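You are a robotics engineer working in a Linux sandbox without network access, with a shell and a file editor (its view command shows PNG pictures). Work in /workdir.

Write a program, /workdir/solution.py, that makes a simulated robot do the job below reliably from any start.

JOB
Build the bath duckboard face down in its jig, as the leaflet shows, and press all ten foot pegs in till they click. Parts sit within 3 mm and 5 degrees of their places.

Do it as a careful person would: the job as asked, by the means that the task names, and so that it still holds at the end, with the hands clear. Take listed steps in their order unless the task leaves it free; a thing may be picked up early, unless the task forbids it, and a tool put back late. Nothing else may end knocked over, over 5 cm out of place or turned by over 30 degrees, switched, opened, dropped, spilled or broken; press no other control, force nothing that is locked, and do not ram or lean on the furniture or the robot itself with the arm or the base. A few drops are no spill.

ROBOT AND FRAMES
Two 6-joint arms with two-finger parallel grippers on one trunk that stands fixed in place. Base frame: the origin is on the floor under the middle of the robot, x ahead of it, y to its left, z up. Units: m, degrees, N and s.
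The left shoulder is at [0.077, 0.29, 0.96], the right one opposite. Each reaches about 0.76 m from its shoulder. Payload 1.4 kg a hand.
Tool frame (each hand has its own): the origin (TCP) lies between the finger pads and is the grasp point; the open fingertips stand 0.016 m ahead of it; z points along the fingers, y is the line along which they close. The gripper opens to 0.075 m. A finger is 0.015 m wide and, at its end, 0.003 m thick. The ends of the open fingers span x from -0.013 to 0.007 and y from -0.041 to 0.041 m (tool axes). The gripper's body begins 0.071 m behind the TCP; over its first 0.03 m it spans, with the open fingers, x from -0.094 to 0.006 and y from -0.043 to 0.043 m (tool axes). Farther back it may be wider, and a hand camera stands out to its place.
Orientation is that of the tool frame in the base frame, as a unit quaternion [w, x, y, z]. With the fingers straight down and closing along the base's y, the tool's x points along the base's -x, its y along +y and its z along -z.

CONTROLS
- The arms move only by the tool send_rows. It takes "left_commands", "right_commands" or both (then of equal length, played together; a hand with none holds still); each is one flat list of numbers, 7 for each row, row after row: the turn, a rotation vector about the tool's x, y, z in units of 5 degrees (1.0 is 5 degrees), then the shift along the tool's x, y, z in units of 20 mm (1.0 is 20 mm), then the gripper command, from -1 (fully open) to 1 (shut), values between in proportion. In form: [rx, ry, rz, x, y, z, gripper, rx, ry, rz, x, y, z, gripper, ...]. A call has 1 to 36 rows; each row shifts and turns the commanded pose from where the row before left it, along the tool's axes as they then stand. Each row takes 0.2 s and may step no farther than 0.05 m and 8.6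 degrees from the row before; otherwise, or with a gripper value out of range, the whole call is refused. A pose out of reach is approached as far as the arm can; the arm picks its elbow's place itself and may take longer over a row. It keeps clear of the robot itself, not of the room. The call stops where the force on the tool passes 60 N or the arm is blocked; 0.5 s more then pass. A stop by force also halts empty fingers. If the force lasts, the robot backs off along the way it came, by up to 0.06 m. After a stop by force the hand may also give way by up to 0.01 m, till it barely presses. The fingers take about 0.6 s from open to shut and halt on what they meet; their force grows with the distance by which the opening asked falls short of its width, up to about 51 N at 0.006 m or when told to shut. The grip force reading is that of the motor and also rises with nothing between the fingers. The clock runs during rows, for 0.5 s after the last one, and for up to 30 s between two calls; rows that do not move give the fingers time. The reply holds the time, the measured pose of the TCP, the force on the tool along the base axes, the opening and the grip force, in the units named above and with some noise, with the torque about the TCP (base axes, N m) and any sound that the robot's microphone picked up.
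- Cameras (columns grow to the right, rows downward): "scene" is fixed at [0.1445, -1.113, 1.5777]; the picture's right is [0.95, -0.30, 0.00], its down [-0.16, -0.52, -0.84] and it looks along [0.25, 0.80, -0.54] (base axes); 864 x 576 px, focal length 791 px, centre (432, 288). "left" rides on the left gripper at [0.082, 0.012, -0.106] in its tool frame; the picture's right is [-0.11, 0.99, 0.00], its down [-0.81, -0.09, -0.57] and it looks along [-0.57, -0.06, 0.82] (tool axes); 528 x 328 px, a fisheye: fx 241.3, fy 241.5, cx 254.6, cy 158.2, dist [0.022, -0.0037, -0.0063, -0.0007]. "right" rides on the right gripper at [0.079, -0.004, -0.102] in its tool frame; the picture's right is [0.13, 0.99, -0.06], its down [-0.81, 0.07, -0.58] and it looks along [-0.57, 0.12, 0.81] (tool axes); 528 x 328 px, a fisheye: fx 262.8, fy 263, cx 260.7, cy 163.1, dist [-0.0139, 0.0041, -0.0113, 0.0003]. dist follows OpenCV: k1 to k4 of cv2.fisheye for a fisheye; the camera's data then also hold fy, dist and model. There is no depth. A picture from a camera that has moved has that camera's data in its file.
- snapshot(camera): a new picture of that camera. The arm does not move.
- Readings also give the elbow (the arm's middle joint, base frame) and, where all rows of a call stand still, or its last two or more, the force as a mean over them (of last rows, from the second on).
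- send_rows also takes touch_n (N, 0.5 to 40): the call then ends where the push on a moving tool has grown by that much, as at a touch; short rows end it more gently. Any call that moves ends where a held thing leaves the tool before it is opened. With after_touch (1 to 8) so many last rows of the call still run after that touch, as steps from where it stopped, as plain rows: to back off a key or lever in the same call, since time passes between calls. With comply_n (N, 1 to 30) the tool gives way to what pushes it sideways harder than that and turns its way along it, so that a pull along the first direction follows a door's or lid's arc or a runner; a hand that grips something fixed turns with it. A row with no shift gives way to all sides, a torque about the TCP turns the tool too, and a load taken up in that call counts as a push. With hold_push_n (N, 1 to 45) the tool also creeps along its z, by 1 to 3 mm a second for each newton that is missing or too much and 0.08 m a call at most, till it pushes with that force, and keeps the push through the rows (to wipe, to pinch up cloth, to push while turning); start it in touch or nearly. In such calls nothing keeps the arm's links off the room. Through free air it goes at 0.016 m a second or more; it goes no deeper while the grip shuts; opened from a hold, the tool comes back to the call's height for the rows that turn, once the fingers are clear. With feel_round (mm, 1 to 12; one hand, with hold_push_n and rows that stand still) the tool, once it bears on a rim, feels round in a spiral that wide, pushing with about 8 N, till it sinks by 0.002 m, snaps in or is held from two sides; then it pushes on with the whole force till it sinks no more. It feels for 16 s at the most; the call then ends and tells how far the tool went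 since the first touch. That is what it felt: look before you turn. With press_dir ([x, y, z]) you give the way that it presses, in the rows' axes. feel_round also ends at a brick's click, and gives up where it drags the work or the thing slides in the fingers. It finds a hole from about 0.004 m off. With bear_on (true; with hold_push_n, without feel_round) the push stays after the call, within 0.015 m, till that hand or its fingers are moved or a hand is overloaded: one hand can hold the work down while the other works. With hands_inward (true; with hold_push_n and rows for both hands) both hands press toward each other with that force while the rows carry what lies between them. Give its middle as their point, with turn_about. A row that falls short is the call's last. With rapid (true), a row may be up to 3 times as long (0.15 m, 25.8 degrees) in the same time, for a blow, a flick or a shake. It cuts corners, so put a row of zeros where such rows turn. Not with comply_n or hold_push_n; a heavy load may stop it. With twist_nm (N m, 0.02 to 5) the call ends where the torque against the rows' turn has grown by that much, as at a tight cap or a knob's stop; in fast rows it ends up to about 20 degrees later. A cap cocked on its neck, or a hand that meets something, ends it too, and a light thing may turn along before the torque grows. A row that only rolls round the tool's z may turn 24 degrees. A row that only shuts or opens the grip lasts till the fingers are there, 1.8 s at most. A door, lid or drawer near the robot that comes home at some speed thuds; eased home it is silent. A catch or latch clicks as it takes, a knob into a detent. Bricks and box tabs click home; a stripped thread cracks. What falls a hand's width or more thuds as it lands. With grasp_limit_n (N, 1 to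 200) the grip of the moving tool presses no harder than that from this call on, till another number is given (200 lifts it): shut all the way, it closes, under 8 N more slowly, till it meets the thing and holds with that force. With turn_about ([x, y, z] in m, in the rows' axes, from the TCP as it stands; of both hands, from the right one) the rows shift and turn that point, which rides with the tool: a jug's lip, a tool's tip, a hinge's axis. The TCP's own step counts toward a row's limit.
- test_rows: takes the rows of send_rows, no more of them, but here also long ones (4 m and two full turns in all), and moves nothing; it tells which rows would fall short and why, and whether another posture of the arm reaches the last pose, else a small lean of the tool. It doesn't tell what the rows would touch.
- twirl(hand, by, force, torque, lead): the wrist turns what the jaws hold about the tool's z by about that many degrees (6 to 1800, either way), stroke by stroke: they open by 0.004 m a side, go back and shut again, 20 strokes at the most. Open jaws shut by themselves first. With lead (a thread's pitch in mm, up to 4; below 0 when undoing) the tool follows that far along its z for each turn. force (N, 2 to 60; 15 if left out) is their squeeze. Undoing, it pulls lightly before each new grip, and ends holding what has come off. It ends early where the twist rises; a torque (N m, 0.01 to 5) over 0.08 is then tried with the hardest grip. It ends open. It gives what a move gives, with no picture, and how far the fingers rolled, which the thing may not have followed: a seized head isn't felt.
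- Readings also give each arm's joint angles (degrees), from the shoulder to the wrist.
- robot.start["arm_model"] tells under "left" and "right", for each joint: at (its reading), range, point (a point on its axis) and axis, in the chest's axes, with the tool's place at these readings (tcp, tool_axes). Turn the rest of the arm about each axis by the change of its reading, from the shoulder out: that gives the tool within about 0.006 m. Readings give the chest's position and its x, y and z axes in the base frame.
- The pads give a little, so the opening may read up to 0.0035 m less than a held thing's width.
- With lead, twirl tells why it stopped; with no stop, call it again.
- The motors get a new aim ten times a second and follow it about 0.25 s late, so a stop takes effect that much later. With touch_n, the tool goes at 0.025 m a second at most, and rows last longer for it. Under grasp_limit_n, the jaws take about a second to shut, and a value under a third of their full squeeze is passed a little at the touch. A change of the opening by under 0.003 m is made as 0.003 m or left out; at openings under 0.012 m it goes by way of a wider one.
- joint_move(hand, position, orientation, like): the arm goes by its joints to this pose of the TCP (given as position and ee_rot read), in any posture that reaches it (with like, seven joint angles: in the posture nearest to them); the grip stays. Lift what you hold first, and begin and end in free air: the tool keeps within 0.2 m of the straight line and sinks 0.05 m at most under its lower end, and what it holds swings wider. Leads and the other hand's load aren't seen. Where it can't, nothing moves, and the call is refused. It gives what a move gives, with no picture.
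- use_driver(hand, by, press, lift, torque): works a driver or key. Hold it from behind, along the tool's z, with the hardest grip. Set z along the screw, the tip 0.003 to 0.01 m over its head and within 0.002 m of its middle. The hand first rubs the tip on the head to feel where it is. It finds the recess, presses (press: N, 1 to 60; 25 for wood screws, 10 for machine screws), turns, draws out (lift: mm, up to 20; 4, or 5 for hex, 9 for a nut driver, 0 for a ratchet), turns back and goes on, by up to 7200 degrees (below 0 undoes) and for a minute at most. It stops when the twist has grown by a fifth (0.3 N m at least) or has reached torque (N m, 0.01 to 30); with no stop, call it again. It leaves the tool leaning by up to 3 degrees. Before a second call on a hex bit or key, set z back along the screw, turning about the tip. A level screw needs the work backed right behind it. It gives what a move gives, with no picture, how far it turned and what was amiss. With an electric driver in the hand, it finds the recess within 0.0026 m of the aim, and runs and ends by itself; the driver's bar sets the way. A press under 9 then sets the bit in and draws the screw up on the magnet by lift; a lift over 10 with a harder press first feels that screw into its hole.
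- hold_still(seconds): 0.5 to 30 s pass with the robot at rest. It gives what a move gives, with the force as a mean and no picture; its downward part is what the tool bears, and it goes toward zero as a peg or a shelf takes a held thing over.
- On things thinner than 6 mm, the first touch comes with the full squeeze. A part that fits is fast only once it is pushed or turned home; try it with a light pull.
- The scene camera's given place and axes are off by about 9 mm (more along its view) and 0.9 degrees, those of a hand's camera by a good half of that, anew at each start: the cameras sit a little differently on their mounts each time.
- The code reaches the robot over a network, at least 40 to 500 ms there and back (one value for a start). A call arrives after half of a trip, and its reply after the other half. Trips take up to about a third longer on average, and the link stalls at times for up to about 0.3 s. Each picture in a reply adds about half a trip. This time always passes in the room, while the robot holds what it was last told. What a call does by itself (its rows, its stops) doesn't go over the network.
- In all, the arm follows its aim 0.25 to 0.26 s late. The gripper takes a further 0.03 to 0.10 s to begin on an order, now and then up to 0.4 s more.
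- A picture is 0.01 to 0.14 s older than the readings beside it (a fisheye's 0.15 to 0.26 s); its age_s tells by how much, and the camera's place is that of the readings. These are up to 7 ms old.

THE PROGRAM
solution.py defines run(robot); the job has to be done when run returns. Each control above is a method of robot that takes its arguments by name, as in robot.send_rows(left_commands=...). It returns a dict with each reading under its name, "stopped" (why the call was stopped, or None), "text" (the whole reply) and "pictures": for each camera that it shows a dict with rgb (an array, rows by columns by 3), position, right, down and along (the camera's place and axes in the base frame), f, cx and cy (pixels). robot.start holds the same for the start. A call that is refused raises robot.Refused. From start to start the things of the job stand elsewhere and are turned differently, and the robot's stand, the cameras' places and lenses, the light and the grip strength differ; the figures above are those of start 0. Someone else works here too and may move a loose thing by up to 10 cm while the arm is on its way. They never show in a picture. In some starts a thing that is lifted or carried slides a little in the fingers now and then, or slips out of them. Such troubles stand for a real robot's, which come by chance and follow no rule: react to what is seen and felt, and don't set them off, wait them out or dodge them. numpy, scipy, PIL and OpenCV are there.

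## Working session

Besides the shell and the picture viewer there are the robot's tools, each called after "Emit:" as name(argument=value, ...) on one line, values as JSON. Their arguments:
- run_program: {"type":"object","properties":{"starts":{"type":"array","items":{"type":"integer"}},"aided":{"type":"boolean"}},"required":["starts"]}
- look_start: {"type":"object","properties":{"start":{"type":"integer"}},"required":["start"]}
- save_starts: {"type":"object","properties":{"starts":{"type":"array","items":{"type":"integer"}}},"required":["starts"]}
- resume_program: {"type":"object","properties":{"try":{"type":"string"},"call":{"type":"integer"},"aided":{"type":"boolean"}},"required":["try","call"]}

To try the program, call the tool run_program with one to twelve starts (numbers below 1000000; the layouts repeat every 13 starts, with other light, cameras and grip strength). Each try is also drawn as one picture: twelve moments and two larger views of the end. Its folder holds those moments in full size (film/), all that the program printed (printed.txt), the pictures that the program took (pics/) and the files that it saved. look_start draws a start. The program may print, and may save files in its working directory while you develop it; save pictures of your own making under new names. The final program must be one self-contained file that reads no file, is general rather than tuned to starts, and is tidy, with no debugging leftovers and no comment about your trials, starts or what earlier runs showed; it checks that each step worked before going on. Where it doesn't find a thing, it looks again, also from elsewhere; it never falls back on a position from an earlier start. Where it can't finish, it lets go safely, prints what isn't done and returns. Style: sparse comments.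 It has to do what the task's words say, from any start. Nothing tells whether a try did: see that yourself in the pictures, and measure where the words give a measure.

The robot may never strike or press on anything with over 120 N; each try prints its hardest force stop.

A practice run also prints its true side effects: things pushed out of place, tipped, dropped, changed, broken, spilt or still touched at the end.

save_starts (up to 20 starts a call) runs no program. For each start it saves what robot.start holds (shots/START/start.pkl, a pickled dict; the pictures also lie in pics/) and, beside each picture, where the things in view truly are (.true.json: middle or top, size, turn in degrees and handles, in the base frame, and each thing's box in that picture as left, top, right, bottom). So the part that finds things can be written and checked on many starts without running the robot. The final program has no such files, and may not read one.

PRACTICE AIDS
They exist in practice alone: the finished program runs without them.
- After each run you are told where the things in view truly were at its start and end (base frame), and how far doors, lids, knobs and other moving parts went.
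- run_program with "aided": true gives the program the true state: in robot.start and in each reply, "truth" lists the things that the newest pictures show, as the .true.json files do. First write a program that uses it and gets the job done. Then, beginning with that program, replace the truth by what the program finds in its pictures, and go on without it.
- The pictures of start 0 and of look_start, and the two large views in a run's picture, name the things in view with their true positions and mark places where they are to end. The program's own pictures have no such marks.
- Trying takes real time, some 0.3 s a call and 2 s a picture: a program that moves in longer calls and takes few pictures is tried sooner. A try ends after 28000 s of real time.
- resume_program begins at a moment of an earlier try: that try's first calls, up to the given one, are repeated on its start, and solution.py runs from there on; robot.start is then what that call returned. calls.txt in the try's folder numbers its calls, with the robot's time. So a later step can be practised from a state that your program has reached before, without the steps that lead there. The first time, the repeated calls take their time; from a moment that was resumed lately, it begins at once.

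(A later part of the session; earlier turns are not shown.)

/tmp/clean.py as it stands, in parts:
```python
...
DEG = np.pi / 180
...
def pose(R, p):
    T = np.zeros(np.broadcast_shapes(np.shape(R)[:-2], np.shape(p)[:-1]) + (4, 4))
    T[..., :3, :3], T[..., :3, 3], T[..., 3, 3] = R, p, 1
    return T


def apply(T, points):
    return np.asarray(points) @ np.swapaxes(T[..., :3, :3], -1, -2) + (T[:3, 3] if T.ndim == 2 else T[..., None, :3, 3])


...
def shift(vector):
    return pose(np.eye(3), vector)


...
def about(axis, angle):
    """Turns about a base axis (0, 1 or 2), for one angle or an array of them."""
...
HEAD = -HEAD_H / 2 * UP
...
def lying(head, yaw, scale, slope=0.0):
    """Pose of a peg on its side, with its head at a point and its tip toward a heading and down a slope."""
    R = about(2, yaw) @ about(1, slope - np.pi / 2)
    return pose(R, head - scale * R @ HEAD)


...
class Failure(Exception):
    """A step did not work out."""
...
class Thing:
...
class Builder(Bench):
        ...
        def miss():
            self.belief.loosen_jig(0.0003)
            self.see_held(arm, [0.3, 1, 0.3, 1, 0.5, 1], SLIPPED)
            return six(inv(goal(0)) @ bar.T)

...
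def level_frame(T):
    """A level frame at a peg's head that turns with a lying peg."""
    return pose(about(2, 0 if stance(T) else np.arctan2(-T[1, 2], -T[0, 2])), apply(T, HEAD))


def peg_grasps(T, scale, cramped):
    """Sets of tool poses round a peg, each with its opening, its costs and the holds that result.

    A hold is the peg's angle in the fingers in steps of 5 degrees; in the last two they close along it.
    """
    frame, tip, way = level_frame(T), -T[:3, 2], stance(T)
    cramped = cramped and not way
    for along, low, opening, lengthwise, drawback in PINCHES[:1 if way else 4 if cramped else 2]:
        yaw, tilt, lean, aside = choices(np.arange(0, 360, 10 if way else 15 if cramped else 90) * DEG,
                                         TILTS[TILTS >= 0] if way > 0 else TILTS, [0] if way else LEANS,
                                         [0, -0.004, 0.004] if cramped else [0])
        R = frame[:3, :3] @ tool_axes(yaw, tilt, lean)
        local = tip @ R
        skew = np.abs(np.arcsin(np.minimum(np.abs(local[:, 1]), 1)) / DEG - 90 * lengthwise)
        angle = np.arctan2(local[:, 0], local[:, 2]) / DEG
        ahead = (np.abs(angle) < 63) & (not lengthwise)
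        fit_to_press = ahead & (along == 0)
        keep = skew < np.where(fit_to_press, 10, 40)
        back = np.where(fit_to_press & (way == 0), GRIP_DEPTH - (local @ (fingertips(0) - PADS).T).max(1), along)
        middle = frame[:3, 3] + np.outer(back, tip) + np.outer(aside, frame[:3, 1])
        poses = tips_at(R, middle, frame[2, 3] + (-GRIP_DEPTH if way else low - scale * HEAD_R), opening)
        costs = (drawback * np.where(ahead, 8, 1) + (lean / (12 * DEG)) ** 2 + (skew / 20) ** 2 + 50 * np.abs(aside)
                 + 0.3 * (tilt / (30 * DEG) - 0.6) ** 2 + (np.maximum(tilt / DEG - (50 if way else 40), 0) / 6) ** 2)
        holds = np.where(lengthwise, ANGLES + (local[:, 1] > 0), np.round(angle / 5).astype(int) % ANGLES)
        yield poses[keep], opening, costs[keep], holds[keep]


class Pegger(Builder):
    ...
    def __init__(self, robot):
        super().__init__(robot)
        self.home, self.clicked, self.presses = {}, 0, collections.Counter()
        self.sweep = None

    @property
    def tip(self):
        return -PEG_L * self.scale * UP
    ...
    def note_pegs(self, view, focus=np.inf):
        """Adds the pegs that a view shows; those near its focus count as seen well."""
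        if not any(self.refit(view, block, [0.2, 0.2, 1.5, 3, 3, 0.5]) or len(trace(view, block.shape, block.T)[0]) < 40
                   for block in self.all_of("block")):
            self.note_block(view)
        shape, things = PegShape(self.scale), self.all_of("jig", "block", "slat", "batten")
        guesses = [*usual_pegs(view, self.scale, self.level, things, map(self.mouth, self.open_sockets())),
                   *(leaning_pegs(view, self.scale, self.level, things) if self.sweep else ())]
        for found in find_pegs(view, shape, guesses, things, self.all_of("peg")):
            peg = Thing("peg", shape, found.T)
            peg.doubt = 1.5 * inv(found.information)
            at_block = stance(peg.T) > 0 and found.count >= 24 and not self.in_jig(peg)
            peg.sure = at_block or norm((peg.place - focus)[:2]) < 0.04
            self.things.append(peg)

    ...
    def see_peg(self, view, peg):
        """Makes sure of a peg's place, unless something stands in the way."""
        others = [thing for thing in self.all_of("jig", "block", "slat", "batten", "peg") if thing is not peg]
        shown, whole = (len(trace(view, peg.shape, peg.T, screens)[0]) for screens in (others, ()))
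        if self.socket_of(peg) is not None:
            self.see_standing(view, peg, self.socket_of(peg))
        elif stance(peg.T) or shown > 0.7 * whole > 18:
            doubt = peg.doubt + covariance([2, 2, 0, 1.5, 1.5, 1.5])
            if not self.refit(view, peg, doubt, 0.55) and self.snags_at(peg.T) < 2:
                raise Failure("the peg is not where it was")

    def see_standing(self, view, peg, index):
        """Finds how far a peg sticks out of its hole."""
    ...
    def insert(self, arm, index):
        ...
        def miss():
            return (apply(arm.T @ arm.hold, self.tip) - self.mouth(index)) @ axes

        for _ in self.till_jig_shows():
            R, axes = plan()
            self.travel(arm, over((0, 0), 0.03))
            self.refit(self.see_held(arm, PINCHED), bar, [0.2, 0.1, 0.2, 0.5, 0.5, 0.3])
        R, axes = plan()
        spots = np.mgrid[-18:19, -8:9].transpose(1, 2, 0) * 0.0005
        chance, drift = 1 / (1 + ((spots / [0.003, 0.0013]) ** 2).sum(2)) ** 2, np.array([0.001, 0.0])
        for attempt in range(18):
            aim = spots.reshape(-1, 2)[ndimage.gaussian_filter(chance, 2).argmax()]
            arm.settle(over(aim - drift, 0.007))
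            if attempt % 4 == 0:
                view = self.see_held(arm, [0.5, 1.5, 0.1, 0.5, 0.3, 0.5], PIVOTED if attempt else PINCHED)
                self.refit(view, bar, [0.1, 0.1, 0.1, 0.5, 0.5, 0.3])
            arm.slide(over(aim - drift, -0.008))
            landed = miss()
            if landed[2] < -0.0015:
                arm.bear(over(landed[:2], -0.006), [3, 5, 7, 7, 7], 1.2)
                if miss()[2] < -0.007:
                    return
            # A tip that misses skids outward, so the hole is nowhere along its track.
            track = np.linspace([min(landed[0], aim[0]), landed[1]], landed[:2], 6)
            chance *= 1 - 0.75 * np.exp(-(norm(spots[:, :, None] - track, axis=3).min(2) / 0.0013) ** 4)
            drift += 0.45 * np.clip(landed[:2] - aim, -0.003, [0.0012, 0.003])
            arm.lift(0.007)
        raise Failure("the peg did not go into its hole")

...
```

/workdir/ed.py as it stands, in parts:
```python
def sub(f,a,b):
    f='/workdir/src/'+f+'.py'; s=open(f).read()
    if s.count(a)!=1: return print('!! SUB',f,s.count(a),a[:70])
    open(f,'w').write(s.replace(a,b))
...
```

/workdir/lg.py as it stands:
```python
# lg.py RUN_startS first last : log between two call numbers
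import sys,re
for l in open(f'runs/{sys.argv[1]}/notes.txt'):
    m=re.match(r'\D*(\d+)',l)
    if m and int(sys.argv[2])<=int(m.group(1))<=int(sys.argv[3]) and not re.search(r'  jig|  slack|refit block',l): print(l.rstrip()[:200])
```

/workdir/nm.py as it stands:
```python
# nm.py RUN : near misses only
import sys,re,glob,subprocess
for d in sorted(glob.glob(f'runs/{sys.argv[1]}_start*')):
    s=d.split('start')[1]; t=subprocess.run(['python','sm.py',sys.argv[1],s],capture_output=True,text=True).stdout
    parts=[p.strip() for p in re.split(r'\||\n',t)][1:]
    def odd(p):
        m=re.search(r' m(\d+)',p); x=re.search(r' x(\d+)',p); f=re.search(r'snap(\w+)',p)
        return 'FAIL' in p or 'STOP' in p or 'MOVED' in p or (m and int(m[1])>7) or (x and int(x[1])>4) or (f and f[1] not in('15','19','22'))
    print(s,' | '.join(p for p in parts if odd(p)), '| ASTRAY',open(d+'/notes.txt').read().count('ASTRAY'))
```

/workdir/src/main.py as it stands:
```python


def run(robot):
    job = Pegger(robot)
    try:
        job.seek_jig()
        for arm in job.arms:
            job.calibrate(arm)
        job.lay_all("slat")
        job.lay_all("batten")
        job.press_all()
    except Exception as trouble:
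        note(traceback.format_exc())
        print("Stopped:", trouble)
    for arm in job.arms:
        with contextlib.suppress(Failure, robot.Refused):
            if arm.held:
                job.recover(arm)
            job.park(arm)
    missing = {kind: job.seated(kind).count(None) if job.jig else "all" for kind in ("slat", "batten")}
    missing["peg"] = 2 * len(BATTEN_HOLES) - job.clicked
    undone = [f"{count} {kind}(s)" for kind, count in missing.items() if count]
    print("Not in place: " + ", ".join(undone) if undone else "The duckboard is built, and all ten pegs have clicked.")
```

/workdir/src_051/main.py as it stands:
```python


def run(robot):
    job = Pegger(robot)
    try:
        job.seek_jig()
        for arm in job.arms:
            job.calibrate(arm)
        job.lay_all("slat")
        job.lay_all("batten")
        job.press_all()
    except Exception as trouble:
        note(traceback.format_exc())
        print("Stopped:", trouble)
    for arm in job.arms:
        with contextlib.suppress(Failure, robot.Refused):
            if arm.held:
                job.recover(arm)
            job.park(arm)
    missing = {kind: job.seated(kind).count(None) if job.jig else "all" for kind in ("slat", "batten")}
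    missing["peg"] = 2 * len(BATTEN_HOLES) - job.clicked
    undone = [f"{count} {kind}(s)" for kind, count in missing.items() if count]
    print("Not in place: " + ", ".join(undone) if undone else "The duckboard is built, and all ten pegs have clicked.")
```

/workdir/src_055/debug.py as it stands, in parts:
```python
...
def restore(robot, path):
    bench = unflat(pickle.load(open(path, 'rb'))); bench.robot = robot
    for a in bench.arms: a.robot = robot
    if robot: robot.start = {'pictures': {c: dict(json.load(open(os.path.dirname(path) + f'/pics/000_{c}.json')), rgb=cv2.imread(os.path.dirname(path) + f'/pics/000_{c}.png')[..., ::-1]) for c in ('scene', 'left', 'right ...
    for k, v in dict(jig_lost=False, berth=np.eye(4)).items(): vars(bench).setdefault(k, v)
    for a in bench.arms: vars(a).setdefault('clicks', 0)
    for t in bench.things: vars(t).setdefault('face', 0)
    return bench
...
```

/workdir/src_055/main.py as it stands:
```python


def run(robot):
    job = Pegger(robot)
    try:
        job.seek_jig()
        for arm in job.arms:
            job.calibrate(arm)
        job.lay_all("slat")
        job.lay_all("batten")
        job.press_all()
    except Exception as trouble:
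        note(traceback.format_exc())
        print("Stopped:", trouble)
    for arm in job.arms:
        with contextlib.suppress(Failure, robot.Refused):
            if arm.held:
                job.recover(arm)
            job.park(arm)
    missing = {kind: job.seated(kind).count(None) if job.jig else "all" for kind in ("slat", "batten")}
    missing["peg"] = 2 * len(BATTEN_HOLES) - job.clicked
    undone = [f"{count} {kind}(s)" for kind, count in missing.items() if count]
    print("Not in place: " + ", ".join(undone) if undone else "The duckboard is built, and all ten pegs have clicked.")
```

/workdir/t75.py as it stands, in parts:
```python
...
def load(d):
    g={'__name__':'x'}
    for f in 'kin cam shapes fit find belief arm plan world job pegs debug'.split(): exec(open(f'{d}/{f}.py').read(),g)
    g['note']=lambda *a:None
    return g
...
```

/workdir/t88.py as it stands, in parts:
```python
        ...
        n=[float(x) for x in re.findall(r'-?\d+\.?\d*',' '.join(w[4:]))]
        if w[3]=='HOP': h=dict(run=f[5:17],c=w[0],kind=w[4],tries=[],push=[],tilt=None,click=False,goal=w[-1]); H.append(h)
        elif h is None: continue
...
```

Emit:
run_program(starts=[5204,18205,39006,78007,130008,260009,390010,520011])

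```text
start 5204: the program ran to its end; ended at 1765 s after 590 calls; force stops 0; side effects: none; picture: runs/061_start5204/film.png
truly, at the start (base frame, m): duckboard jig middle [0.484, 0.167, 0.763], turned -84.0 degrees; cypress slat middle [0.459, 0.333, 0.755], turned 179.0 degrees; cypress slat middle [0.472, 0.397, 0.755], turned 10.0 degrees; cypress slat middle [0.449, 0.446, 0.755], turned -172.0 degrees; cypress slat middle [0.441, 0.502, 0.755], turned -178.0 degrees; cypress slat middle [0.404, 0.556, 0.755], turned 3.0 degrees; notched batten middle [0.498, 0.001, 0.757], turned 96.0 degrees; notched batten middle [0.516, -0.045, 0.757], turned 97.0 degrees; foot peg middle [0.44, -0.121, 0.767], turned 165.0 degrees; foot peg middle [0.446, -0.164, 0.767], turned -111.0 degrees; foot peg middle [0.459, -0.227, 0.767], turned 173.0 degrees; foot peg middle [0.469, -0.085, 0.756], turned 52.0 degrees; foot peg middle [0.489, -0.158, 0.767], turned 158.0 degrees; foot peg middle [0.495, -0.201, 0.767], turned 79.0 degrees; foot peg middle [0.652, -0.082, 0.756], turned 172.0 degrees; foot peg middle [0.652, -0.132, 0.756], turned 102.0 degrees
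truly, at the end (base frame, m): duckboard jig middle [0.482, 0.167, 0.763], turned -83.0 degrees; cypress slat middle [0.521, 0.171, 0.764], turned 97.0 degrees; cypress slat middle [0.56, 0.176, 0.764], turned -83.0 degrees; cypress slat middle [0.443, 0.162, 0.764], turned 96.0 degrees; cypress slat middle [0.404, 0.158, 0.764], turned 96.0 degrees; cypress slat middle [0.482, 0.167, 0.764], turned -83.0 degrees; notched batten middle [0.489, 0.106, 0.775], turned 97.0 degrees; notched batten middle [0.475, 0.227, 0.775], turned 96.0 degrees; foot peg middle [0.397, 0.218, 0.778], turned -162.0 degrees; foot peg middle [0.436, 0.223, 0.778], turned -70.0 degrees; foot peg middle [0.411, 0.098, 0.779], turned 143.0 degrees; foot peg middle [0.514, 0.232, 0.779], turned -158.0 degrees; foot peg middle [0.489, 0.106, 0.778], turned -175.0 degrees; foot peg middle [0.45, 0.102, 0.779], turned 119.0 degrees; foot peg middle [0.528, 0.111, 0.778], turned 12.0 degrees; foot peg middle [0.475, 0.227, 0.779], turned -135.0 degrees
The duckboard is built, and all ten pegs have clicked.

start 18205: the program ran to its end; ended at 1264 s after 417 calls; force stops 0; side effects: none; picture: runs/061_start18205/film.png
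truly, at the start (base frame, m): duckboard jig middle [0.504, 0.227, 0.757], turned -66.0 degrees; cypress slat middle [0.444, 0.397, 0.749], turned -171.0 degrees; cypress slat middle [0.423, 0.451, 0.749], turned -166.0 degrees; cypress slat middle [0.416, 0.497, 0.749], turned 16.0 degrees; cypress slat middle [0.389, 0.568, 0.749], turned -165.0 degrees; cypress slat middle [0.395, 0.618, 0.749], turned -164.0 degrees; notched batten middle [0.324, 0.06, 0.744], turned -174.0 degrees; notched batten middle [0.531, -0.008, 0.751], turned 102.0 degrees; foot peg middle [0.456, -0.063, 0.762], turned -76.0 degrees; foot peg middle [0.452, -0.127, 0.761], turned -54.0 degrees; foot peg middle [0.459, -0.158, 0.761], turned -19.0 degrees; foot peg middle [0.498, -0.052, 0.762], turned 39.0 degrees; foot peg middle [0.509, -0.095, 0.762], turned -16.0 degrees; foot peg middle [0.525, -0.158, 0.761], turned 144.0 degrees; foot peg middle [0.646, -0.032, 0.751], turned -106.0 degrees; foot peg middle [0.651, -0.105, 0.751], turned 157.0 degrees
truly, at the end (base frame, m): duckboard jig middle [0.503, 0.226, 0.757], turned -66.0 degrees; cypress slat middle [0.466, 0.209, 0.759], turned 114.0 degrees; cypress slat middle [0.575, 0.258, 0.759], turned 114.0 degrees; cypress slat middle [0.538, 0.242, 0.759], turned -66.0 degrees; cypress slat middle [0.43, 0.194, 0.759], turned 114.0 degrees; cypress slat middle [0.502, 0.226, 0.759], turned 114.0 degrees; notched batten middle [0.527, 0.17, 0.77], turned -66.0 degrees; notched batten middle [0.477, 0.282, 0.77], turned 114.0 degrees; foot peg middle [0.563, 0.186, 0.773], turned -46.0 degrees; foot peg middle [0.514, 0.298, 0.773], turned -7.0 degrees; foot peg middle [0.491, 0.154, 0.773], turned 14.0 degrees; foot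 peg middle [0.599, 0.202, 0.773], turned 69.0 degrees; foot peg middle [0.55, 0.314, 0.773], turned 23.0 degrees; foot peg middle [0.455, 0.138, 0.773], turned 104.0 degrees; foot peg middle [0.442, 0.265, 0.773], turned -138.0 degrees; foot peg middle [0.527, 0.17, 0.773], turned -167.0 degrees
The duckboard is built, and all ten pegs have clicked.

start 39006: the program ran to its end; ended at 1243 s after 416 calls; force stops 0; side effects: none; picture: runs/061_start39006/film.png
truly, at the start (base frame, m): duckboard jig middle [0.512, 0.114, 0.753], turned -84.0 degrees; cypress slat middle [0.495, 0.279, 0.745], turned -180.0 degrees; cypress slat middle [0.517, 0.338, 0.745], turned 178.0 degrees; cypress slat middle [0.489, 0.402, 0.745], turned -180.0 degrees; cypress slat middle [0.498, 0.449, 0.745], turned 180.0 degrees; cypress slat middle [0.491, 0.502, 0.745], turned -178.0 degrees; notched batten middle [0.518, -0.056, 0.747], turned 92.0 degrees; notched batten middle [0.529, -0.097, 0.747], turned -85.0 degrees; foot peg middle [0.431, -0.163, 0.757], turned 97.0 degrees; foot peg middle [0.433, -0.207, 0.757], turned -81.0 degrees; foot peg middle [0.435, -0.251, 0.757], turned -88.0 degrees; foot peg middle [0.474, -0.162, 0.757], turned -51.0 degrees; foot peg middle [0.476, -0.205, 0.757], turned 176.0 degrees; foot peg middle [0.478, -0.249, 0.757], turned -88.0 degrees; foot peg middle [0.652, -0.142, 0.746], turned 171.0 degrees; foot peg middle [0.548, -0.33, 0.739], turned -29.0 degrees
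truly, at the end (base frame, m): duckboard jig middle [0.51, 0.114, 0.753], turned -84.0 degrees; cypress slat middle [0.588, 0.122, 0.754], turned 96.0 degrees; cypress slat middle [0.51, 0.114, 0.754], turned 96.0 degrees; cypress slat middle [0.471, 0.109, 0.754], turned 96.0 degrees; cypress slat middle [0.549, 0.118, 0.754], turned 96.0 degrees; cypress slat middle [0.432, 0.105, 0.754], turned 96.0 degrees; notched batten middle [0.503, 0.174, 0.765], turned 96.0 degrees; notched batten middle [0.516, 0.053, 0.765], turned -84.0 degrees; foot peg middle [0.464, 0.17, 0.769], turned 133.0 degrees; foot peg middle [0.477, 0.049, 0.77], turned -62.0 degrees; foot peg middle [0.516, 0.054, 0.769], turned -59.0 degrees; foot peg middle [0.425, 0.165, 0.768], turned -19.0 degrees; foot peg middle [0.556, 0.057, 0.769], turned -158.0 degrees; foot peg middle [0.438, 0.044, 0.768], turned -54.0 degrees; foot peg middle [0.595, 0.062, 0.768], turned -134.0 degrees; foot peg middle [0.581, 0.183, 0.769], turned -180.0 degrees
The duckboard is built, and all ten pegs have clicked.

start 78007: the program ran to its end; ended at 1630 s after 531 calls; force stops 0; side effects: none; picture: runs/061_start78007/film.png
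truly, at the start (base frame, m): duckboard jig middle [0.534, 0.099, 0.764], turned -95.0 degrees; cypress slat middle [0.525, 0.31, 0.755], turned 6.0 degrees; cypress slat middle [0.511, 0.364, 0.755], turned -178.0 degrees; cypress slat middle [0.519, 0.418, 0.755], turned -175.0 degrees; cypress slat middle [0.506, 0.483, 0.755], turned -3.0 degrees; cypress slat middle [0.424, 0.529, 0.755], turned -2.0 degrees; notched batten middle [0.286, -0.043, 0.749], turned -54.0 degrees; notched batten middle [0.535, -0.103, 0.757], turned 96.0 degrees; foot peg middle [0.414, -0.186, 0.767], turned -77.0 degrees; foot peg middle [0.438, -0.221, 0.768], turned -88.0 degrees; foot peg middle [0.44, -0.267, 0.768], turned 126.0 degrees; foot peg middle [0.481, -0.172, 0.768], turned 11.0 degrees; foot peg middle [0.483, -0.219, 0.768], turned 98.0 degrees; foot peg middle [0.485, -0.265, 0.768], turned -120.0 degrees; foot peg middle [0.64, -0.14, 0.757], turned 122.0 degrees; foot peg middle [0.608, -0.177, 0.757], turned 176.0 degrees
truly, at the end (base frame, m): duckboard jig middle [0.533, 0.099, 0.764], turned -95.0 degrees; cypress slat middle [0.491, 0.103, 0.765], turned -95.0 degrees; cypress slat middle [0.574, 0.095, 0.765], turned -95.0 degrees; cypress slat middle [0.533, 0.099, 0.765], turned 85.0 degrees; cypress slat middle [0.45, 0.106, 0.765], turned -95.0 degrees; cypress slat middle [0.616, 0.092, 0.765], turned 85.0 degrees; notched batten middle [0.527, 0.035, 0.777], turned 85.0 degrees; notched batten middle [0.538, 0.163, 0.777], turned 85.0 degrees; foot peg middle [0.61, 0.027, 0.781], turned -93.0 degrees; foot peg middle [0.568, 0.031, 0.781], turned -70.0 degrees; foot peg middle [0.444, 0.042, 0.78], turned 156.0 degrees; foot peg middle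 [0.621, 0.156, 0.78], turned 45.0 degrees; foot peg middle [0.485, 0.038, 0.78], turned 122.0 degrees; foot peg middle [0.527, 0.035, 0.78], turned -95.0 degrees; foot peg middle [0.497, 0.167, 0.781], turned 122.0 degrees; foot peg middle [0.58, 0.159, 0.78], turned 171.0 degrees
The duckboard is built, and all ten pegs have clicked.

start 130008: the program ran to its end; ended at 1678 s after 551 calls; force stops 0; side effects: none; picture: runs/061_start130008/film.png
truly, at the start (base frame, m): duckboard jig middle [0.5, 0.181, 0.753], turned -85.0 degrees; cypress slat middle [0.446, 0.358, 0.745], turned -165.0 degrees; cypress slat middle [0.437, 0.414, 0.745], turned 10.0 degrees; cypress slat middle [0.434, 0.461, 0.745], turned -169.0 degrees; cypress slat middle [0.418, 0.521, 0.745], turned -168.0 degrees; cypress slat middle [0.412, 0.584, 0.745], turned -172.0 degrees; notched batten middle [0.495, -0.006, 0.747], turned 100.0 degrees; notched batten middle [0.304, 0.027, 0.739], turned 175.0 degrees; foot peg middle [0.418, -0.108, 0.758], turned 4.0 degrees; foot peg middle [0.425, -0.152, 0.758], turned 70.0 degrees; foot peg middle [0.431, -0.196, 0.758], turned -159.0 degrees; foot peg middle [0.462, -0.101, 0.758], turned -141.0 degrees; foot peg middle [0.468, -0.146, 0.758], turned -130.0 degrees; foot peg middle [0.475, -0.19, 0.758], turned 155.0 degrees; foot peg middle [0.648, -0.087, 0.747], turned 69.0 degrees; foot peg middle [0.587, -0.05, 0.747], turned -45.0 degrees
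truly, at the end (base frame, m): duckboard jig middle [0.499, 0.181, 0.753], turned -85.0 degrees; cypress slat middle [0.419, 0.174, 0.755], turned 95.0 degrees; cypress slat middle [0.459, 0.178, 0.755], turned -85.0 degrees; cypress slat middle [0.499, 0.181, 0.755], turned 95.0 degrees; cypress slat middle [0.579, 0.188, 0.755], turned -85.0 degrees; cypress slat middle [0.539, 0.185, 0.755], turned 95.0 degrees; notched batten middle [0.493, 0.243, 0.766], turned 95.0 degrees; notched batten middle [0.504, 0.12, 0.766], turned -85.0 degrees; foot peg middle [0.504, 0.12, 0.77], turned 35.0 degrees; foot peg middle [0.584, 0.126, 0.769], turned 101.0 degrees; foot peg middle [0.464, 0.116, 0.77], turned -134.0 degrees; foot peg middle [0.414, 0.236, 0.769], turned -114.0 degrees; foot peg middle [0.454, 0.239, 0.769], turned -89.0 degrees; foot peg middle [0.424, 0.112, 0.769], turned -176.0 degrees; foot peg middle [0.494, 0.243, 0.769], turned 159.0 degrees; foot peg middle [0.544, 0.123, 0.769], turned -125.0 degrees
The duckboard is built, and all ten pegs have clicked.

start 260009: the program ran to its end; ended at 1421 s after 468 calls; force stops 0; side effects: none; picture: runs/061_start260009/film.png
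truly, at the start (base frame, m): duckboard jig middle [0.558, 0.102, 0.754], turned -163.0 degrees; cypress slat middle [0.536, 0.286, 0.745], turned -173.0 degrees; cypress slat middle [0.538, 0.338, 0.745], turned -176.0 degrees; cypress slat middle [0.536, 0.396, 0.745], turned -177.0 degrees; cypress slat middle [0.531, 0.449, 0.745], turned -174.0 degrees; cypress slat middle [0.519, 0.503, 0.745], turned -172.0 degrees; notched batten middle [0.584, -0.081, 0.747], turned 104.0 degrees; notched batten middle [0.588, -0.144, 0.747], turned 100.0 degrees; foot peg middle [0.516, -0.199, 0.758], turned 69.0 degrees; foot peg middle [0.523, -0.245, 0.758], turned -104.0 degrees; foot peg middle [0.53, -0.291, 0.758], turned -81.0 degrees; foot peg middle [0.56, -0.192, 0.758], turned 80.0 degrees; foot peg middle [0.567, -0.238, 0.758], turned -58.0 degrees; foot peg middle [0.574, -0.284, 0.758], turned -96.0 degrees; foot peg middle [0.706, -0.238, 0.747], turned -31.0 degrees; foot peg middle [0.635, -0.302, 0.747], turned 169.0 degrees
truly, at the end (base frame, m): duckboard jig middle [0.558, 0.102, 0.754], turned -163.0 degrees; cypress slat middle [0.569, 0.063, 0.755], turned -163.0 degrees; cypress slat middle [0.581, 0.023, 0.755], turned -163.0 degrees; cypress slat middle [0.545, 0.142, 0.755], turned -163.0 degrees; cypress slat middle [0.533, 0.182, 0.755], turned -163.0 degrees; cypress slat middle [0.557, 0.102, 0.755], turned -163.0 degrees; notched batten middle [0.496, 0.084, 0.767], turned -163.0 degrees; notched batten middle [0.618, 0.121, 0.767], turned -163.0 degrees; foot peg middle [0.595, 0.2, 0.77], turned 111.0 degrees; foot peg middle [0.52, 0.004, 0.77], turned -70.0 degrees; foot peg middle [0.484, 0.123, 0.77], turned -35.0 degrees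; foot peg middle [0.472, 0.163, 0.77], turned 121.0 degrees; foot peg middle [0.496, 0.084, 0.771], turned -25.0 degrees; foot peg middle [0.508, 0.044, 0.77], turned -60.0 degrees; foot peg middle [0.642, 0.041, 0.77], turned -151.0 degrees; foot peg middle [0.606, 0.16, 0.77], turned 135.0 degrees
The duckboard is built, and all ten pegs have clicked.

start 390010: the program ran to its end; ended at 1363 s after 443 calls; force stops 0; side effects: none; picture: runs/061_start390010/film.png
truly, at the start (base frame, m): duckboard jig middle [0.533, 0.249, 0.759], turned -67.0 degrees; cypress slat middle [0.48, 0.435, 0.751], turned -173.0 degrees; cypress slat middle [0.427, 0.476, 0.751], turned -167.0 degrees; cypress slat middle [0.484, 0.553, 0.751], turned -174.0 degrees; cypress slat middle [0.468, 0.599, 0.751], turned -173.0 degrees; cypress slat middle [0.45, 0.657, 0.751], turned -175.0 degrees; notched batten middle [0.358, 0.175, 0.748], turned -177.0 degrees; notched batten middle [0.535, 0.029, 0.753], turned 96.0 degrees; foot peg middle [0.443, -0.036, 0.764], turned 64.0 degrees; foot peg middle [0.449, -0.081, 0.764], turned -83.0 degrees; foot peg middle [0.454, -0.127, 0.764], turned -8.0 degrees; foot peg middle [0.487, -0.031, 0.764], turned -81.0 degrees; foot peg middle [0.493, -0.076, 0.764], turned 70.0 degrees; foot peg middle [0.487, -0.143, 0.764], turned 41.0 degrees; foot peg middle [0.615, -0.055, 0.752], turned 60.0 degrees; foot peg middle [0.542, -0.142, 0.752], turned 178.0 degrees
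truly, at the end (base frame, m): duckboard jig middle [0.533, 0.25, 0.759], turned -67.0 degrees; cypress slat middle [0.457, 0.218, 0.761], turned 113.0 degrees; cypress slat middle [0.607, 0.281, 0.761], turned -67.0 degrees; cypress slat middle [0.532, 0.25, 0.761], turned 113.0 degrees; cypress slat middle [0.569, 0.265, 0.761], turned 113.0 degrees; cypress slat middle [0.494, 0.234, 0.761], turned 113.0 degrees; notched batten middle [0.507, 0.308, 0.772], turned -67.0 degrees; notched batten middle [0.556, 0.191, 0.772], turned 113.0 degrees; foot peg middle [0.433, 0.276, 0.775], turned 108.0 degrees; foot peg middle [0.556, 0.192, 0.775], turned -48.0 degrees; foot peg middle [0.508, 0.308, 0.775], turned 42.0 degrees; foot peg middle [0.47, 0.292, 0.775], turned -52.0 degrees; foot peg middle [0.545, 0.324, 0.775], turned 114.0 degrees; foot peg middle [0.583, 0.339, 0.775], turned 96.0 degrees; foot peg middle [0.519, 0.176, 0.775], turned 130.0 degrees; foot peg middle [0.631, 0.223, 0.775], turned 155.0 degrees
The duckboard is built, and all ten pegs have clicked.

start 520011: the program ran to its end; ended at 1353 s after 419 calls; force stops 0; side effects: none; picture: runs/061_start520011/film.png
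truly, at the start (base frame, m): duckboard jig middle [0.513, 0.11, 0.754], turned -90.0 degrees; cypress slat middle [0.521, 0.273, 0.746], turned 178.0 degrees; cypress slat middle [0.449, 0.328, 0.746], turned 3.0 degrees; cypress slat middle [0.503, 0.381, 0.746], turned -177.0 degrees; cypress slat middle [0.494, 0.437, 0.746], turned -174.0 degrees; cypress slat middle [0.498, 0.492, 0.746], turned -177.0 degrees; notched batten middle [0.469, -0.082, 0.748], turned -78.0 degrees; notched batten middle [0.34, 0.07, 0.74], turned 23.0 degrees; foot peg middle [0.437, -0.18, 0.758], turned -90.0 degrees; foot peg middle [0.439, -0.223, 0.758], turned -69.0 degrees; foot peg middle [0.441, -0.267, 0.758], turned 131.0 degrees; foot peg middle [0.48, -0.178, 0.758], turned -31.0 degrees; foot peg middle [0.482, -0.221, 0.758], turned -50.0 degrees; foot peg middle [0.484, -0.265, 0.758], turned 131.0 degrees; foot peg middle [0.632, -0.178, 0.747], turned -160.0 degrees; foot peg middle [0.654, -0.128, 0.747], turned 144.0 degrees
truly, at the end (base frame, m): duckboard jig middle [0.505, 0.11, 0.754], turned -89.0 degrees; cypress slat middle [0.505, 0.11, 0.755], turned 91.0 degrees; cypress slat middle [0.583, 0.111, 0.755], turned 91.0 degrees; cypress slat middle [0.544, 0.111, 0.755], turned -89.0 degrees; cypress slat middle [0.466, 0.109, 0.755], turned 91.0 degrees; cypress slat middle [0.427, 0.109, 0.755], turned 91.0 degrees; notched batten middle [0.504, 0.171, 0.766], turned -89.0 degrees; notched batten middle [0.507, 0.049, 0.766], turned 91.0 degrees; foot peg middle [0.582, 0.172, 0.769], turned -50.0 degrees; foot peg middle [0.506, 0.05, 0.77], turned -39.0 degrees; foot peg middle [0.467, 0.049, 0.77], turned 162.0 degrees; foot peg middle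 [0.426, 0.169, 0.769], turned 5.0 degrees; foot peg middle [0.545, 0.05, 0.77], turned -26.0 degrees; foot peg middle [0.428, 0.048, 0.769], turned 167.0 degrees; foot peg middle [0.465, 0.17, 0.77], turned 133.0 degrees; foot peg middle [0.543, 0.171, 0.769], turned 177.0 degrees
The duckboard is built, and all ten pegs have clicked.
```

```bash
cd /workdir; cp -r src src_061; python nm.py 061 | tr '|' '\n' | grep -v "^ c.*x[123] snap[12][0-9] z[-0-9.]* $\|ASTRAY 0" | cut -c1-190; grep -h "real" runs/061*/notes.txt
```

```text
130008 c172 p63 Ur t25 l0 o32>4 w14 x6 snap15 z-3.3 
 c209 p67 Ul t30 l0 o32>5 w14 x6 snap15 z-2.0 
 c248 p71 Ul t25 l0 o32>2 w14 x11 snap15 z-2.7 
 c306 p76 Ul t35 l0 o32>6 w14 x8 snap15 z-2.1 
 c374 p83 Ul t30 l0 o32>0 w14 x9 snap15 z-2.7 
18205 c170 p62 Ur t30 l0 o32>9 w14 x2 snap24 z1.4 
260009 c162 b0r 3 MOVED  m3 z0.8 
390010 c64 s3l 0 STOP stopped in row 8 (left hand): the held thing left  FAILED stopped in row 8 (left hand): the held thing left 
39006  
520011  
5204 c212 p70 Ul t25 l0 o32>5 w14 x1 snap24 z-0.2 
 c321 p84 Lr t40 l0 o32>lay-by FAILED the peg is not where it was 32.00 
 c371 p92 Lr t38 l16 o32>lay-by w16 STOP stopped in row 8 (right hand): the held thing left FAILED stopped in row 8 (right hand): the held thing left 
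 c438 p102 Lr t-35 l0 o32>3 w14 x18 snapNone z12.4 FAILED the peg is not in its hole 14.30 
78007 c212 p79 Ul t40 l0 o32>5 w15 x7 snap15 z-0.1 
 c470 p115 Ll t-35 l-8 o32>1 FAILED the peg is not where it was 30.20 
 c497 p121 Lr t-35 l0 o32>1 w15 x5 snap19 z0.4 
c551 t1678 p106 real 2998.38 cpu 160.97
c417 t1264 p100 real 2142.48 cpu 134.54
c468 t1421 p107 real 2464.98 cpu 128.34
c443 t1363 p107 real 2173.92 cpu 139.79
c416 t1243 p102 real 2316.18 cpu 145.84
c419 t1353 p101 real 2138.48 cpu 157.11
c590 t1765 p119 real 3369.70 cpu 242.43
c531 t1630 p125 real 2630.32 cpu 227.75
```

```bash
cd /workdir && sed -i "s/kind=w\[4\],/kind=w[4],side=w[8],/" t88.py && python t88.py | head -5 && cat > t92.py <<'E'
import pickle,numpy as np,collections
H=[h for h in pickle.load(open('hops.pkl','rb')) if h['click'] and int(h['run'][:3])>=50]
for name,key in (('run+arm',lambda h:(h['run'],h['side'])),('run+arm+flat',lambda h:(h['run'],h['side'],h['tilt']>45)),('run+flat',lambda h:(h['run'],h['tilt']>45)),('run',lambda h:h['run'])):
  for gain in (0,.4,.6):
    est=collections.defaultdict(lambda:np.zeros(2)); E=[];W=[]
    for h in H:
        p=np.array(h['tries'][-1]['landed'][:2]); E.append(p-est[key(h)]); W.append(len(h['tries'])>2); est[key(h)]+=gain*(p-est[key(h)])
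    E=np.array(E); print(name,gain,np.sqrt((E**2).mean(0)).round(2),'hard ones',np.sqrt((E[W]**2).mean(0)).round(2))
for r in ('061_start130','055_start190','061_start780','061_start520','058_start197'):
    print(r,' '.join(f"{h['side'][0]}{h['tilt']:.0f}x{len(h['tries'])}({h['tries'][-1]['landed'][0]:.1f},{h['tries'][-1]['landed'][1]:.1f})" for h in H if h['run']==r)[:330])
E
python t92.py; python lg.py 061_start130008 248 300 | grep " try" | cut -c1-110;  python lg.py 061_start5204 438 520 | grep " try\|hold\|closed" | cut -c1-110
```

```text
695 inserts; clicks 680
tilt 0 30 191 tries [  0 115  55   8   6   4   1   0   1   0   0   0   0   1] noclick 1
tilt 30 45 221 tries [  0 174  24   9   6   1   3   0   0   1   3] noclick 2
tilt 45 55 119 tries [ 0 76 33  4  2  4] noclick 3
tilt 55 70 161 tries [  0 101  46   8   2   2   2] noclick 6
run+arm 0 [1.17 0.7 ] hard ones [1.86 0.68]
run+arm 0.4 [1.1  0.74] hard ones [1.72 0.69]
run+arm 0.6 [1.13 0.78] hard ones [1.67 0.72]
run+arm+flat 0 [1.17 0.7 ] hard ones [1.86 0.68]
run+arm+flat 0.4 [1.08 0.73] hard ones [1.72 0.68]
run+arm+flat 0.6 [1.1  0.77] hard ones [1.7 0.7]
run+flat 0 [1.17 0.7 ] hard ones [1.86 0.68]
run+flat 0.4 [1.06 0.74] hard ones [1.58 0.69]
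run+flat 0.6 [1.1  0.78] hard ones [1.56 0.72]
run 0 [1.17 0.7 ] hard ones [1.86 0.68]
run 0.4 [1.09 0.75] hard ones [1.58 0.72]
run 0.6 [1.13 0.8 ] hard ones [1.54 0.75]
061_start130 
055_start190 l22x2(2.4,0.2) r28x5(2.2,1.0) l28x2(1.3,0.7) r32x6(3.3,0.3) l32x6(4.0,-0.7) l33x2(2.0,0.3) l57x3(-0.8,0.6) l56x2(-0.2,-0.5) r57x2(-0.1,0.2) l56x2(-1.4,-0.6)
061_start780 
061_start520 
058_start197 r55x2(-2.4,-1.3) r18x1(-0.1,-0.1) r22x1(0.2,0.8) r22x1(-0.1,-1.2) r22x2(1.1,0.4) r22x2(1.0,-0.0) r20x3(0.2,0.7) l55x5(1.4,-0.3) l54x2(-1.0,0.9) r56x5(1.1,-0.0)
c259 t796 p74 try [0.00 0.00] [1.0 0.00] above [0.01 -0.11 5.9] landed [0.88 -0.13 -3.9]
c263 t804 p74 try [-1.5 0.00] [1.4 -0.06] above [-3.1 -0.31 8.0] landed [-2.1 0.03 -4.1]
c267 t813 p74 try [1.5 0.00] [1.1 -0.04] above [0.71 1.0 8.1] landed [1.6 0.15 -3.7]
c271 t822 p74 try [-0.50 0.00] [1.2 0.02] above [-1.9 -0.79 6.3] landed [-0.20 -0.67 -4.0]
c276 t831 p75 try [-1.0 1.0] [1.3 -0.28] above [-2.3 0.94 8.2] landed [-1.0 0.59 -4.2]
c280 t840 p75 try [3.0 0.00] [1.3 -0.46] above [2.0 0.05 7.1] landed [2.9 0.13 -4.3]
c284 t849 p75 try [-3.5 0.00] [1.3 -0.40] above [-4.8 -0.02 7.0] landed [-3.5 0.98 -4.1]
c288 t858 p75 try [0.50 1.5] [1.3 0.04] above [-1.1 2.0 5.8] landed [1.1 0.62 -4.6]
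c293 t867 p76 try [-3.0 -1.0] [1.5 -0.36] above [-3.0 -0.77 7.3] landed [-3.3 -0.63 -4.2]
c297 t876 p76 try [3.0 -1.0] [1.4 -0.19] above [2.3 -1.4 7.1] landed [2.2 -0.90 -4.4]
c443 t1382 p103 closed 13.60
c443 t1382 p103 hold [6.8 0.00 12.6] 63.37
c447 t1393 p104 hold [6.1 -0.20 13.0] 63.67
c449 t1398 p105 hold [6.3 -0.11 13.0] 64.34
c450 t1400 p105 try [0.00 0.00] [1.0 0.00] above [-0.72 1.2 8.9] landed [0.68 1.8 -2.2]
c454 t1407 p105 try [0.00 0.00] [1.3 0.81] above [-2.2 -0.87 4.8] landed [0.11 -0.36 -2.6]
c458 t1415 p105 try [-1.5 0.00] [1.4 0.65] above [-2.4 -0.10 7.8] landed [-0.57 -0.60 -2.6]
c462 t1422 p105 try [2.0 0.00] [1.8 0.38] above [-1.1 0.65 6.5] landed [1.2 0.97 -2.8]
c466 t1428 p106 hold [5.3 -0.08 14.7] 66.82
c467 t1431 p106 try [2.0 -0.50] [1.4 0.82] above [0.76 -1.8 6.8] landed [2.6 -0.48 -2.1]
c471 t1438 p106 try [-2.0 0.50] [1.7 0.83] above [-4.8 1.4 6.3] landed [-2.6 1.1 -2.3]
c475 t1446 p106 try [-2.0 0.00] [1.4 1.1] above [-2.5 0.83 9.7] landed [-0.74 -0.21 -2.5]
c479 t1454 p106 try [3.0 0.50] [2.0 0.99] above [1.4 -0.51 7.0] landed [3.6 -0.36 -2.6]
c483 t1460 p107 hold [5.4 0.08 14.7] 67.16
c484 t1462 p107 try [-4.0 -0.50] [2.2 0.60] above [-5.3 -2.0 8.1] landed [-6.9 -0.28 -2.9]
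c488 t1470 p107 try [-4.0 -0.50] [0.92 0.70] above [-4.8 -1.3 5.1] landed [-1.5 -1.4 -2.2]
c492 t1477 p107 try [1.0 -1.0] [1.5 0.31] above [-0.44 -1.9 7.7] landed [1.2 -1.7 -2.3]
c496 t1485 p107 try [-4.0 0.50] [1.6 0.02] above [-6.7 -0.21 4.8] landed [-4.1 -0.25 -2.8]
c500 t1491 p108 hold [3.6 0.30 17.5] 69.51
c501 t1493 p108 try [3.0 1.0] [1.5 -0.32] above [1.8 1.3 6.8] landed [3.5 1.8 -1.9]
c505 t1501 p108 try [-1.0 1.0] [1.8 0.06] above [-1.8 1.9 8.0] landed [-0.23 2.7 -1.8]
c509 t1509 p108 try [1.0 0.00] [2.1 0.81] above [-1.4 -0.15 7.0] landed [0.72 -0.34 -1.8]
c513 t1517 p108 try [5.0 0.00] [2.0 0.66] above [2.6 -1.1 6.2] landed [4.4 -0.13 -2.1]
c517 t1523 p109 hold [3.6 0.30 17.5] 69.66
c518 t1525 p109 try [-1.5 1.0] [1.7 0.60] above [-3.3 0.29 5.9] landed [-0.77 1.6 -2.4]Exception ignored on flushing sys.stdout:
BrokenPipeError: [Errno 32] Broken pipe
```

```bash
cd /workdir && cat > t93.py <<'E'
import re,glob,numpy as np
R=[]
for f in sorted(glob.glob('runs/0[56][0-9]_start*/notes.txt')):
    h=None
    for l in open(f):
        w=l.split()
        if len(w)<4: continue
        n=[float(x) for x in re.findall(r'-?\d+\.?\d*',' '.join(w[4:]))]
        if w[3]=='HOP': h=dict(kind=w[4],t=n[3],lean=n[4],holds=[],tries=[],click=False); R.append(h)
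        elif h is None: continue
        elif w[3]=='hold': h['holds'].append(n[3])
        elif w[3]=='try': h['tries'].append(n[7:10])
        elif w[3]=='push': h['click']|=n[-1]>0
for kind in 'LU':
    S=[h for h in R if h['kind']==kind and h['tries'] and h['holds'][0]>0 and abs(h['lean'])<10]
    nom=np.array([h['t']+(90 if kind=='L' else 0) for h in S]); d=np.array([h['holds'][0] for h in S])-nom
    x=np.array([h['tries'][-1][0] for h in S]); n=np.array([len(h['tries']) for h in S]); ok=np.array([h['click'] for h in S])
    for lo,hi in ((-40,-7),(-7,-4),(-4,-1.5),(-1.5,1.5),(1.5,4),(4,7),(7,40)):
        m=(d>=lo)&(d<hi)
        if m.any(): print(kind,lo,hi,m.sum(),'x %.1f±%.1f'%(x[m].mean(),x[m].std()),'tries %.1f'%n[m].mean(),'noclick',(~ok[m]).sum())
E
python t93.py; grep -n "def stance" -A8 src/*.py | head -14; grep -n "def usual_pegs" -A75 src/find.py
```

```text
L -40 -7 53 x -0.5±0.9 tries 1.5 noclick 0
L -7 -4 3 x -1.5±0.9 tries 2.7 noclick 0
L -4 -1.5 15 x -0.8±1.0 tries 1.5 noclick 0
L -1.5 1.5 137 x -1.1±1.1 tries 1.5 noclick 4
L 1.5 4 24 x -0.5±0.8 tries 1.2 noclick 0
L 4 7 5 x -0.1±0.6 tries 2.0 noclick 1
L 7 40 5 x -3.7±2.7 tries 5.8 noclick 2
U -4 -1.5 13 x -0.6±1.2 tries 2.0 noclick 1
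U -1.5 1.5 175 x -0.1±1.4 tries 2.0 noclick 1
U 1.5 4 120 x 0.0±0.9 tries 1.5 noclick 0
U 4 7 67 x -0.2±0.7 tries 1.2 noclick 0
src/find.py:210:def stance(T):
src/find.py-211-    """1 for an upright peg, 0 for a lying one and -1 for one on its head."""
src/find.py-212-    return int(T[2, 2] / 0.8)
src/find.py-213-
src/find.py-214-
src/find.py-215-def peg_merit(view, shape, found, things):
src/find.py-216-    """How well a fitted peg shows: its edges, an evenly dark head and a pale shank."""
src/find.py-217-    eye = view.T[:3, 3]
src/find.py-218-
244:def usual_pegs(view, s, level, things, mouths):
245-    """Guesses, with spreads, at pegs that stand in a hole or at the block, lie about or stand on their heads."""
246-    for mouth in mouths:
247-        yield shift(mouth + (HEAD_H + 0.007) * UP), [3, 3, 0.1, 1.2, 1.2, 5]
248-    for point, yaw in pale_shanks(view, level + 0.008):
249-        for middle in resting(view, point, s * HEAD_R, things, level - MAT / 3):
250-            for way in (yaw, yaw + np.pi):
251-                yield lying(middle - 0.016 * s * heading(way), way, s), [8, 6, 0.1, 3, 3, 3]
252-    blocks = [thing for thing in things if thing.kind == "block"]
253-    for top in round_heads(view, level + 0.004 + s * (PEG_L - HEAD_H / 2)) - s * HEAD:
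254-        if any(block.shape.distance(apply(inv(block.T), top) * [1, 1, 0]) < 0.008 for block in blocks):
255-            yield shift(top), [2, 2, 0.1, 3, 3, 1]
256-    for point in round_heads(view, level + 0.01):
257-        for middle in resting(view, point, s * HEAD_H / 2, things, level - MAT / 3):
258-            yield pose(about(0, np.pi), middle + s * HEAD), [2, 2, 0.1, 3, 3, 3]
259-
260-
261-def leaning_pegs(view, s, level, things):
262-    """Guesses at pegs that have fallen on the slats or battens with their tips down."""
263-    ring = about(2, np.arange(16) * np.pi / 8)[:, 0]
264-    bars = [thing for thing in things if thing.kind in ("slat", "batten")]
265-    for point in round_heads(view, level + 0.04):
266-        for head in resting(view, point, s * HEAD_R, bars, level)[1:]:
267-            inside, outside = (np.log(sample(view.rgb, view.project(head + radius * ring)).mean(1) + 10)
268-                               for radius in (0.0062, 0.014))
269-            if np.ptp(inside) < 0.82 * (np.percentile(outside, 70) - inside.mean()):
270-                for T in (lying(head, yaw * DEG, s, 60 * DEG) for yaw in range(0, 360, 30)):
271-                    if not any(things_near(things, apply(T, k * HEAD), -0.001) for k in (1, 3, 5)):
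272-                        yield T, [8, 8, 0.1, 2, 2, 2]
273-
274-
275-def find_pegs(view, shape, guesses, things, known):
276-    """The fits of those guesses that the view bears out and that are no known peg."""
277-    def new(T):
278-        return 0.19 < T[0, 3] < 0.77 and not any(same_peg(view, other.T, T) for other in known + kept)
279-
280-    rated, kept = [], []
281-    for T, spread in guesses:
282-        near = things_near(things, T[:3, 3], 0.08)
283-        if new(T) and peg_merit(view, shape, fit(view, shape, T, spread, near, (4, 3, 2)), near) > 0.4:
284-            found = search(view, shape, T, spread, near, 200)
285-            rated.append(found._replace(support=peg_merit(view, shape, found, near),
286-                                        information=found.information + inv(covariance(spread))))
287-    for found in sorted(rated, key=lambda found: -found.support * merit(found)):
288-        if found.support > np.interp(norm((found.T - view.T)[:3, 3]), [0.22, 0.36], [0.63, 0.75]) and new(found.T):
289-            kept.append(found)
290-    return kept
291-
292-
293-def same_peg(view, first, second):
294-    """Whether two poses of a peg cover each other in a view."""
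295-    a, b = (view.on_level(apply(T, [HEAD] if stance(T) else [HEAD, 4 * HEAD]), first[2, 3]) for T in (first, second))
296-    return norm(a[0] - b[0]) < 0.012 or norm(a[:, None] - b, axis=2).min() < 0.005
```

```bash
cd /workdir && grep -n "def lying" -A6 src/*.py | cut -c1-150; cat > e18.py <<'E'
from ed import *
sub('pegs','''def peg_grasps(T, scale, cramped):''','''def settled(T):
    """A peg's fitted pose, laid level if its tip seems a little raised: that slope shows poorly from above."""
    return level_frame(T) @ pose(about(1, -np.pi / 2), np.zeros(3)) @ shift(-HEAD) if -0.26 < T[2, 2] < 0 else T


def peg_grasps(T, scale, cramped):''')
sub('pegs','''peg = Thing("peg", shape, found.T)''','''peg = Thing("peg", shape, settled(found.T))''')
sub('pegs','''                raise Failure("the peg is not where it was")
''','''                raise Failure("the peg is not where it was")
            peg.T = settled(peg.T)
''')
sub('pegs','''        self.sweep = None

''','''        self.sweep = None
        self.beyond = {True: 0.0, False: 0.0}  # how much farther out than seen the holes were, for a flat hand or not

''')
sub('pegs','''        spots = np.mgrid[-18:19, -8:9].transpose(1, 2, 0) * 0.0005
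        chance, drift = 1 / (1 + ((spots / [0.003, 0.0013]) ** 2).sum(2)) ** 2, np.array([0.001, 0.0])
''','''        spots, flat = np.mgrid[-18:19, -8:9].transpose(1, 2, 0) * 0.0005, R[2, 2] > -0.7
        chance = 1 / (1 + (((spots - [self.beyond[flat], 0]) / [0.003, 0.0013]) ** 2).sum(2)) ** 2
        drift = np.array([0.001, 0.0])
''')
sub('pegs','''                if miss()[2] < -0.007:
''','''                if miss()[2] < -0.007:
                    self.beyond[flat] += 0.5 * (np.clip(landed[0], -0.003, 0.004) - self.beyond[flat])
''')
E
python e18.py; sed -i 's/dict(jig_lost=False, berth=np.eye(4))/dict(jig_lost=False, berth=np.eye(4), beyond={True:0.,False:0.})/' src/debug.py; python final.py /tmp/clean.py; cat > t94.py <<'E'
from dev import *
for p in (-20,-8,0,8):
    T=lying(np.array([.3,.1,.75]),1.0,1.0,p*DEG); S=settled(T); print(p,-T[:3,2].round(2),-S[:3,2].round(2),((apply(S,HEAD)-apply(T,HEAD))*1000).round(2))
print({True:1,False:0}[np.float64(1)>0])
E
python t94.py; ./build.sh src/main.py
```

```text
src/find.py:204:def lying(head, yaw, scale, slope=0.0):
src/find.py-205-    """Pose of a peg on its side, with its head at a point and its tip toward a heading and down a slope."""
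src/find.py-206-    R = about(2, yaw) @ about(1, slope - np.pi / 2)
src/find.py-207-    return pose(R, head - scale * R @ HEAD)
src/find.py-208-
src/find.py-209-
src/find.py-210-def stance(T):
unused set()
undefined set()
2180 lines; over 120: 0 over 130: 0
-20 [0.51 0.79 0.34] [0.51 0.79 0.34] [0. 0. 0.]
-8 [0.54 0.83 0.14] [ 0.54  0.84 -0.  ] [0. 0. 0.]
0 [ 0.54  0.84 -0.  ] [ 0.54  0.84 -0.  ] [0. 0. 0.]
8 [ 0.54  0.83 -0.14] [ 0.54  0.83 -0.14] [0. 0. 0.]
1
```

```bash
cd /workdir && cat > e19.py <<'E'
from ed import *
sub('pegs','level_frame(T) @ pose(about(1, -np.pi / 2), np.zeros(3)) @ shift(-HEAD) if','level_frame(T) @ lying(np.zeros(3), 0, 1) if')
E
python e19.py && python t94.py | sed -n 2p && python final.py /tmp/clean.py && ./build.sh src/main.py
```

```text
-8 [0.54 0.83 0.14] [ 0.54  0.84 -0.  ] [0. 0. 0.]
unused set()
undefined set()
2180 lines; over 120: 0 over 130: 0
```

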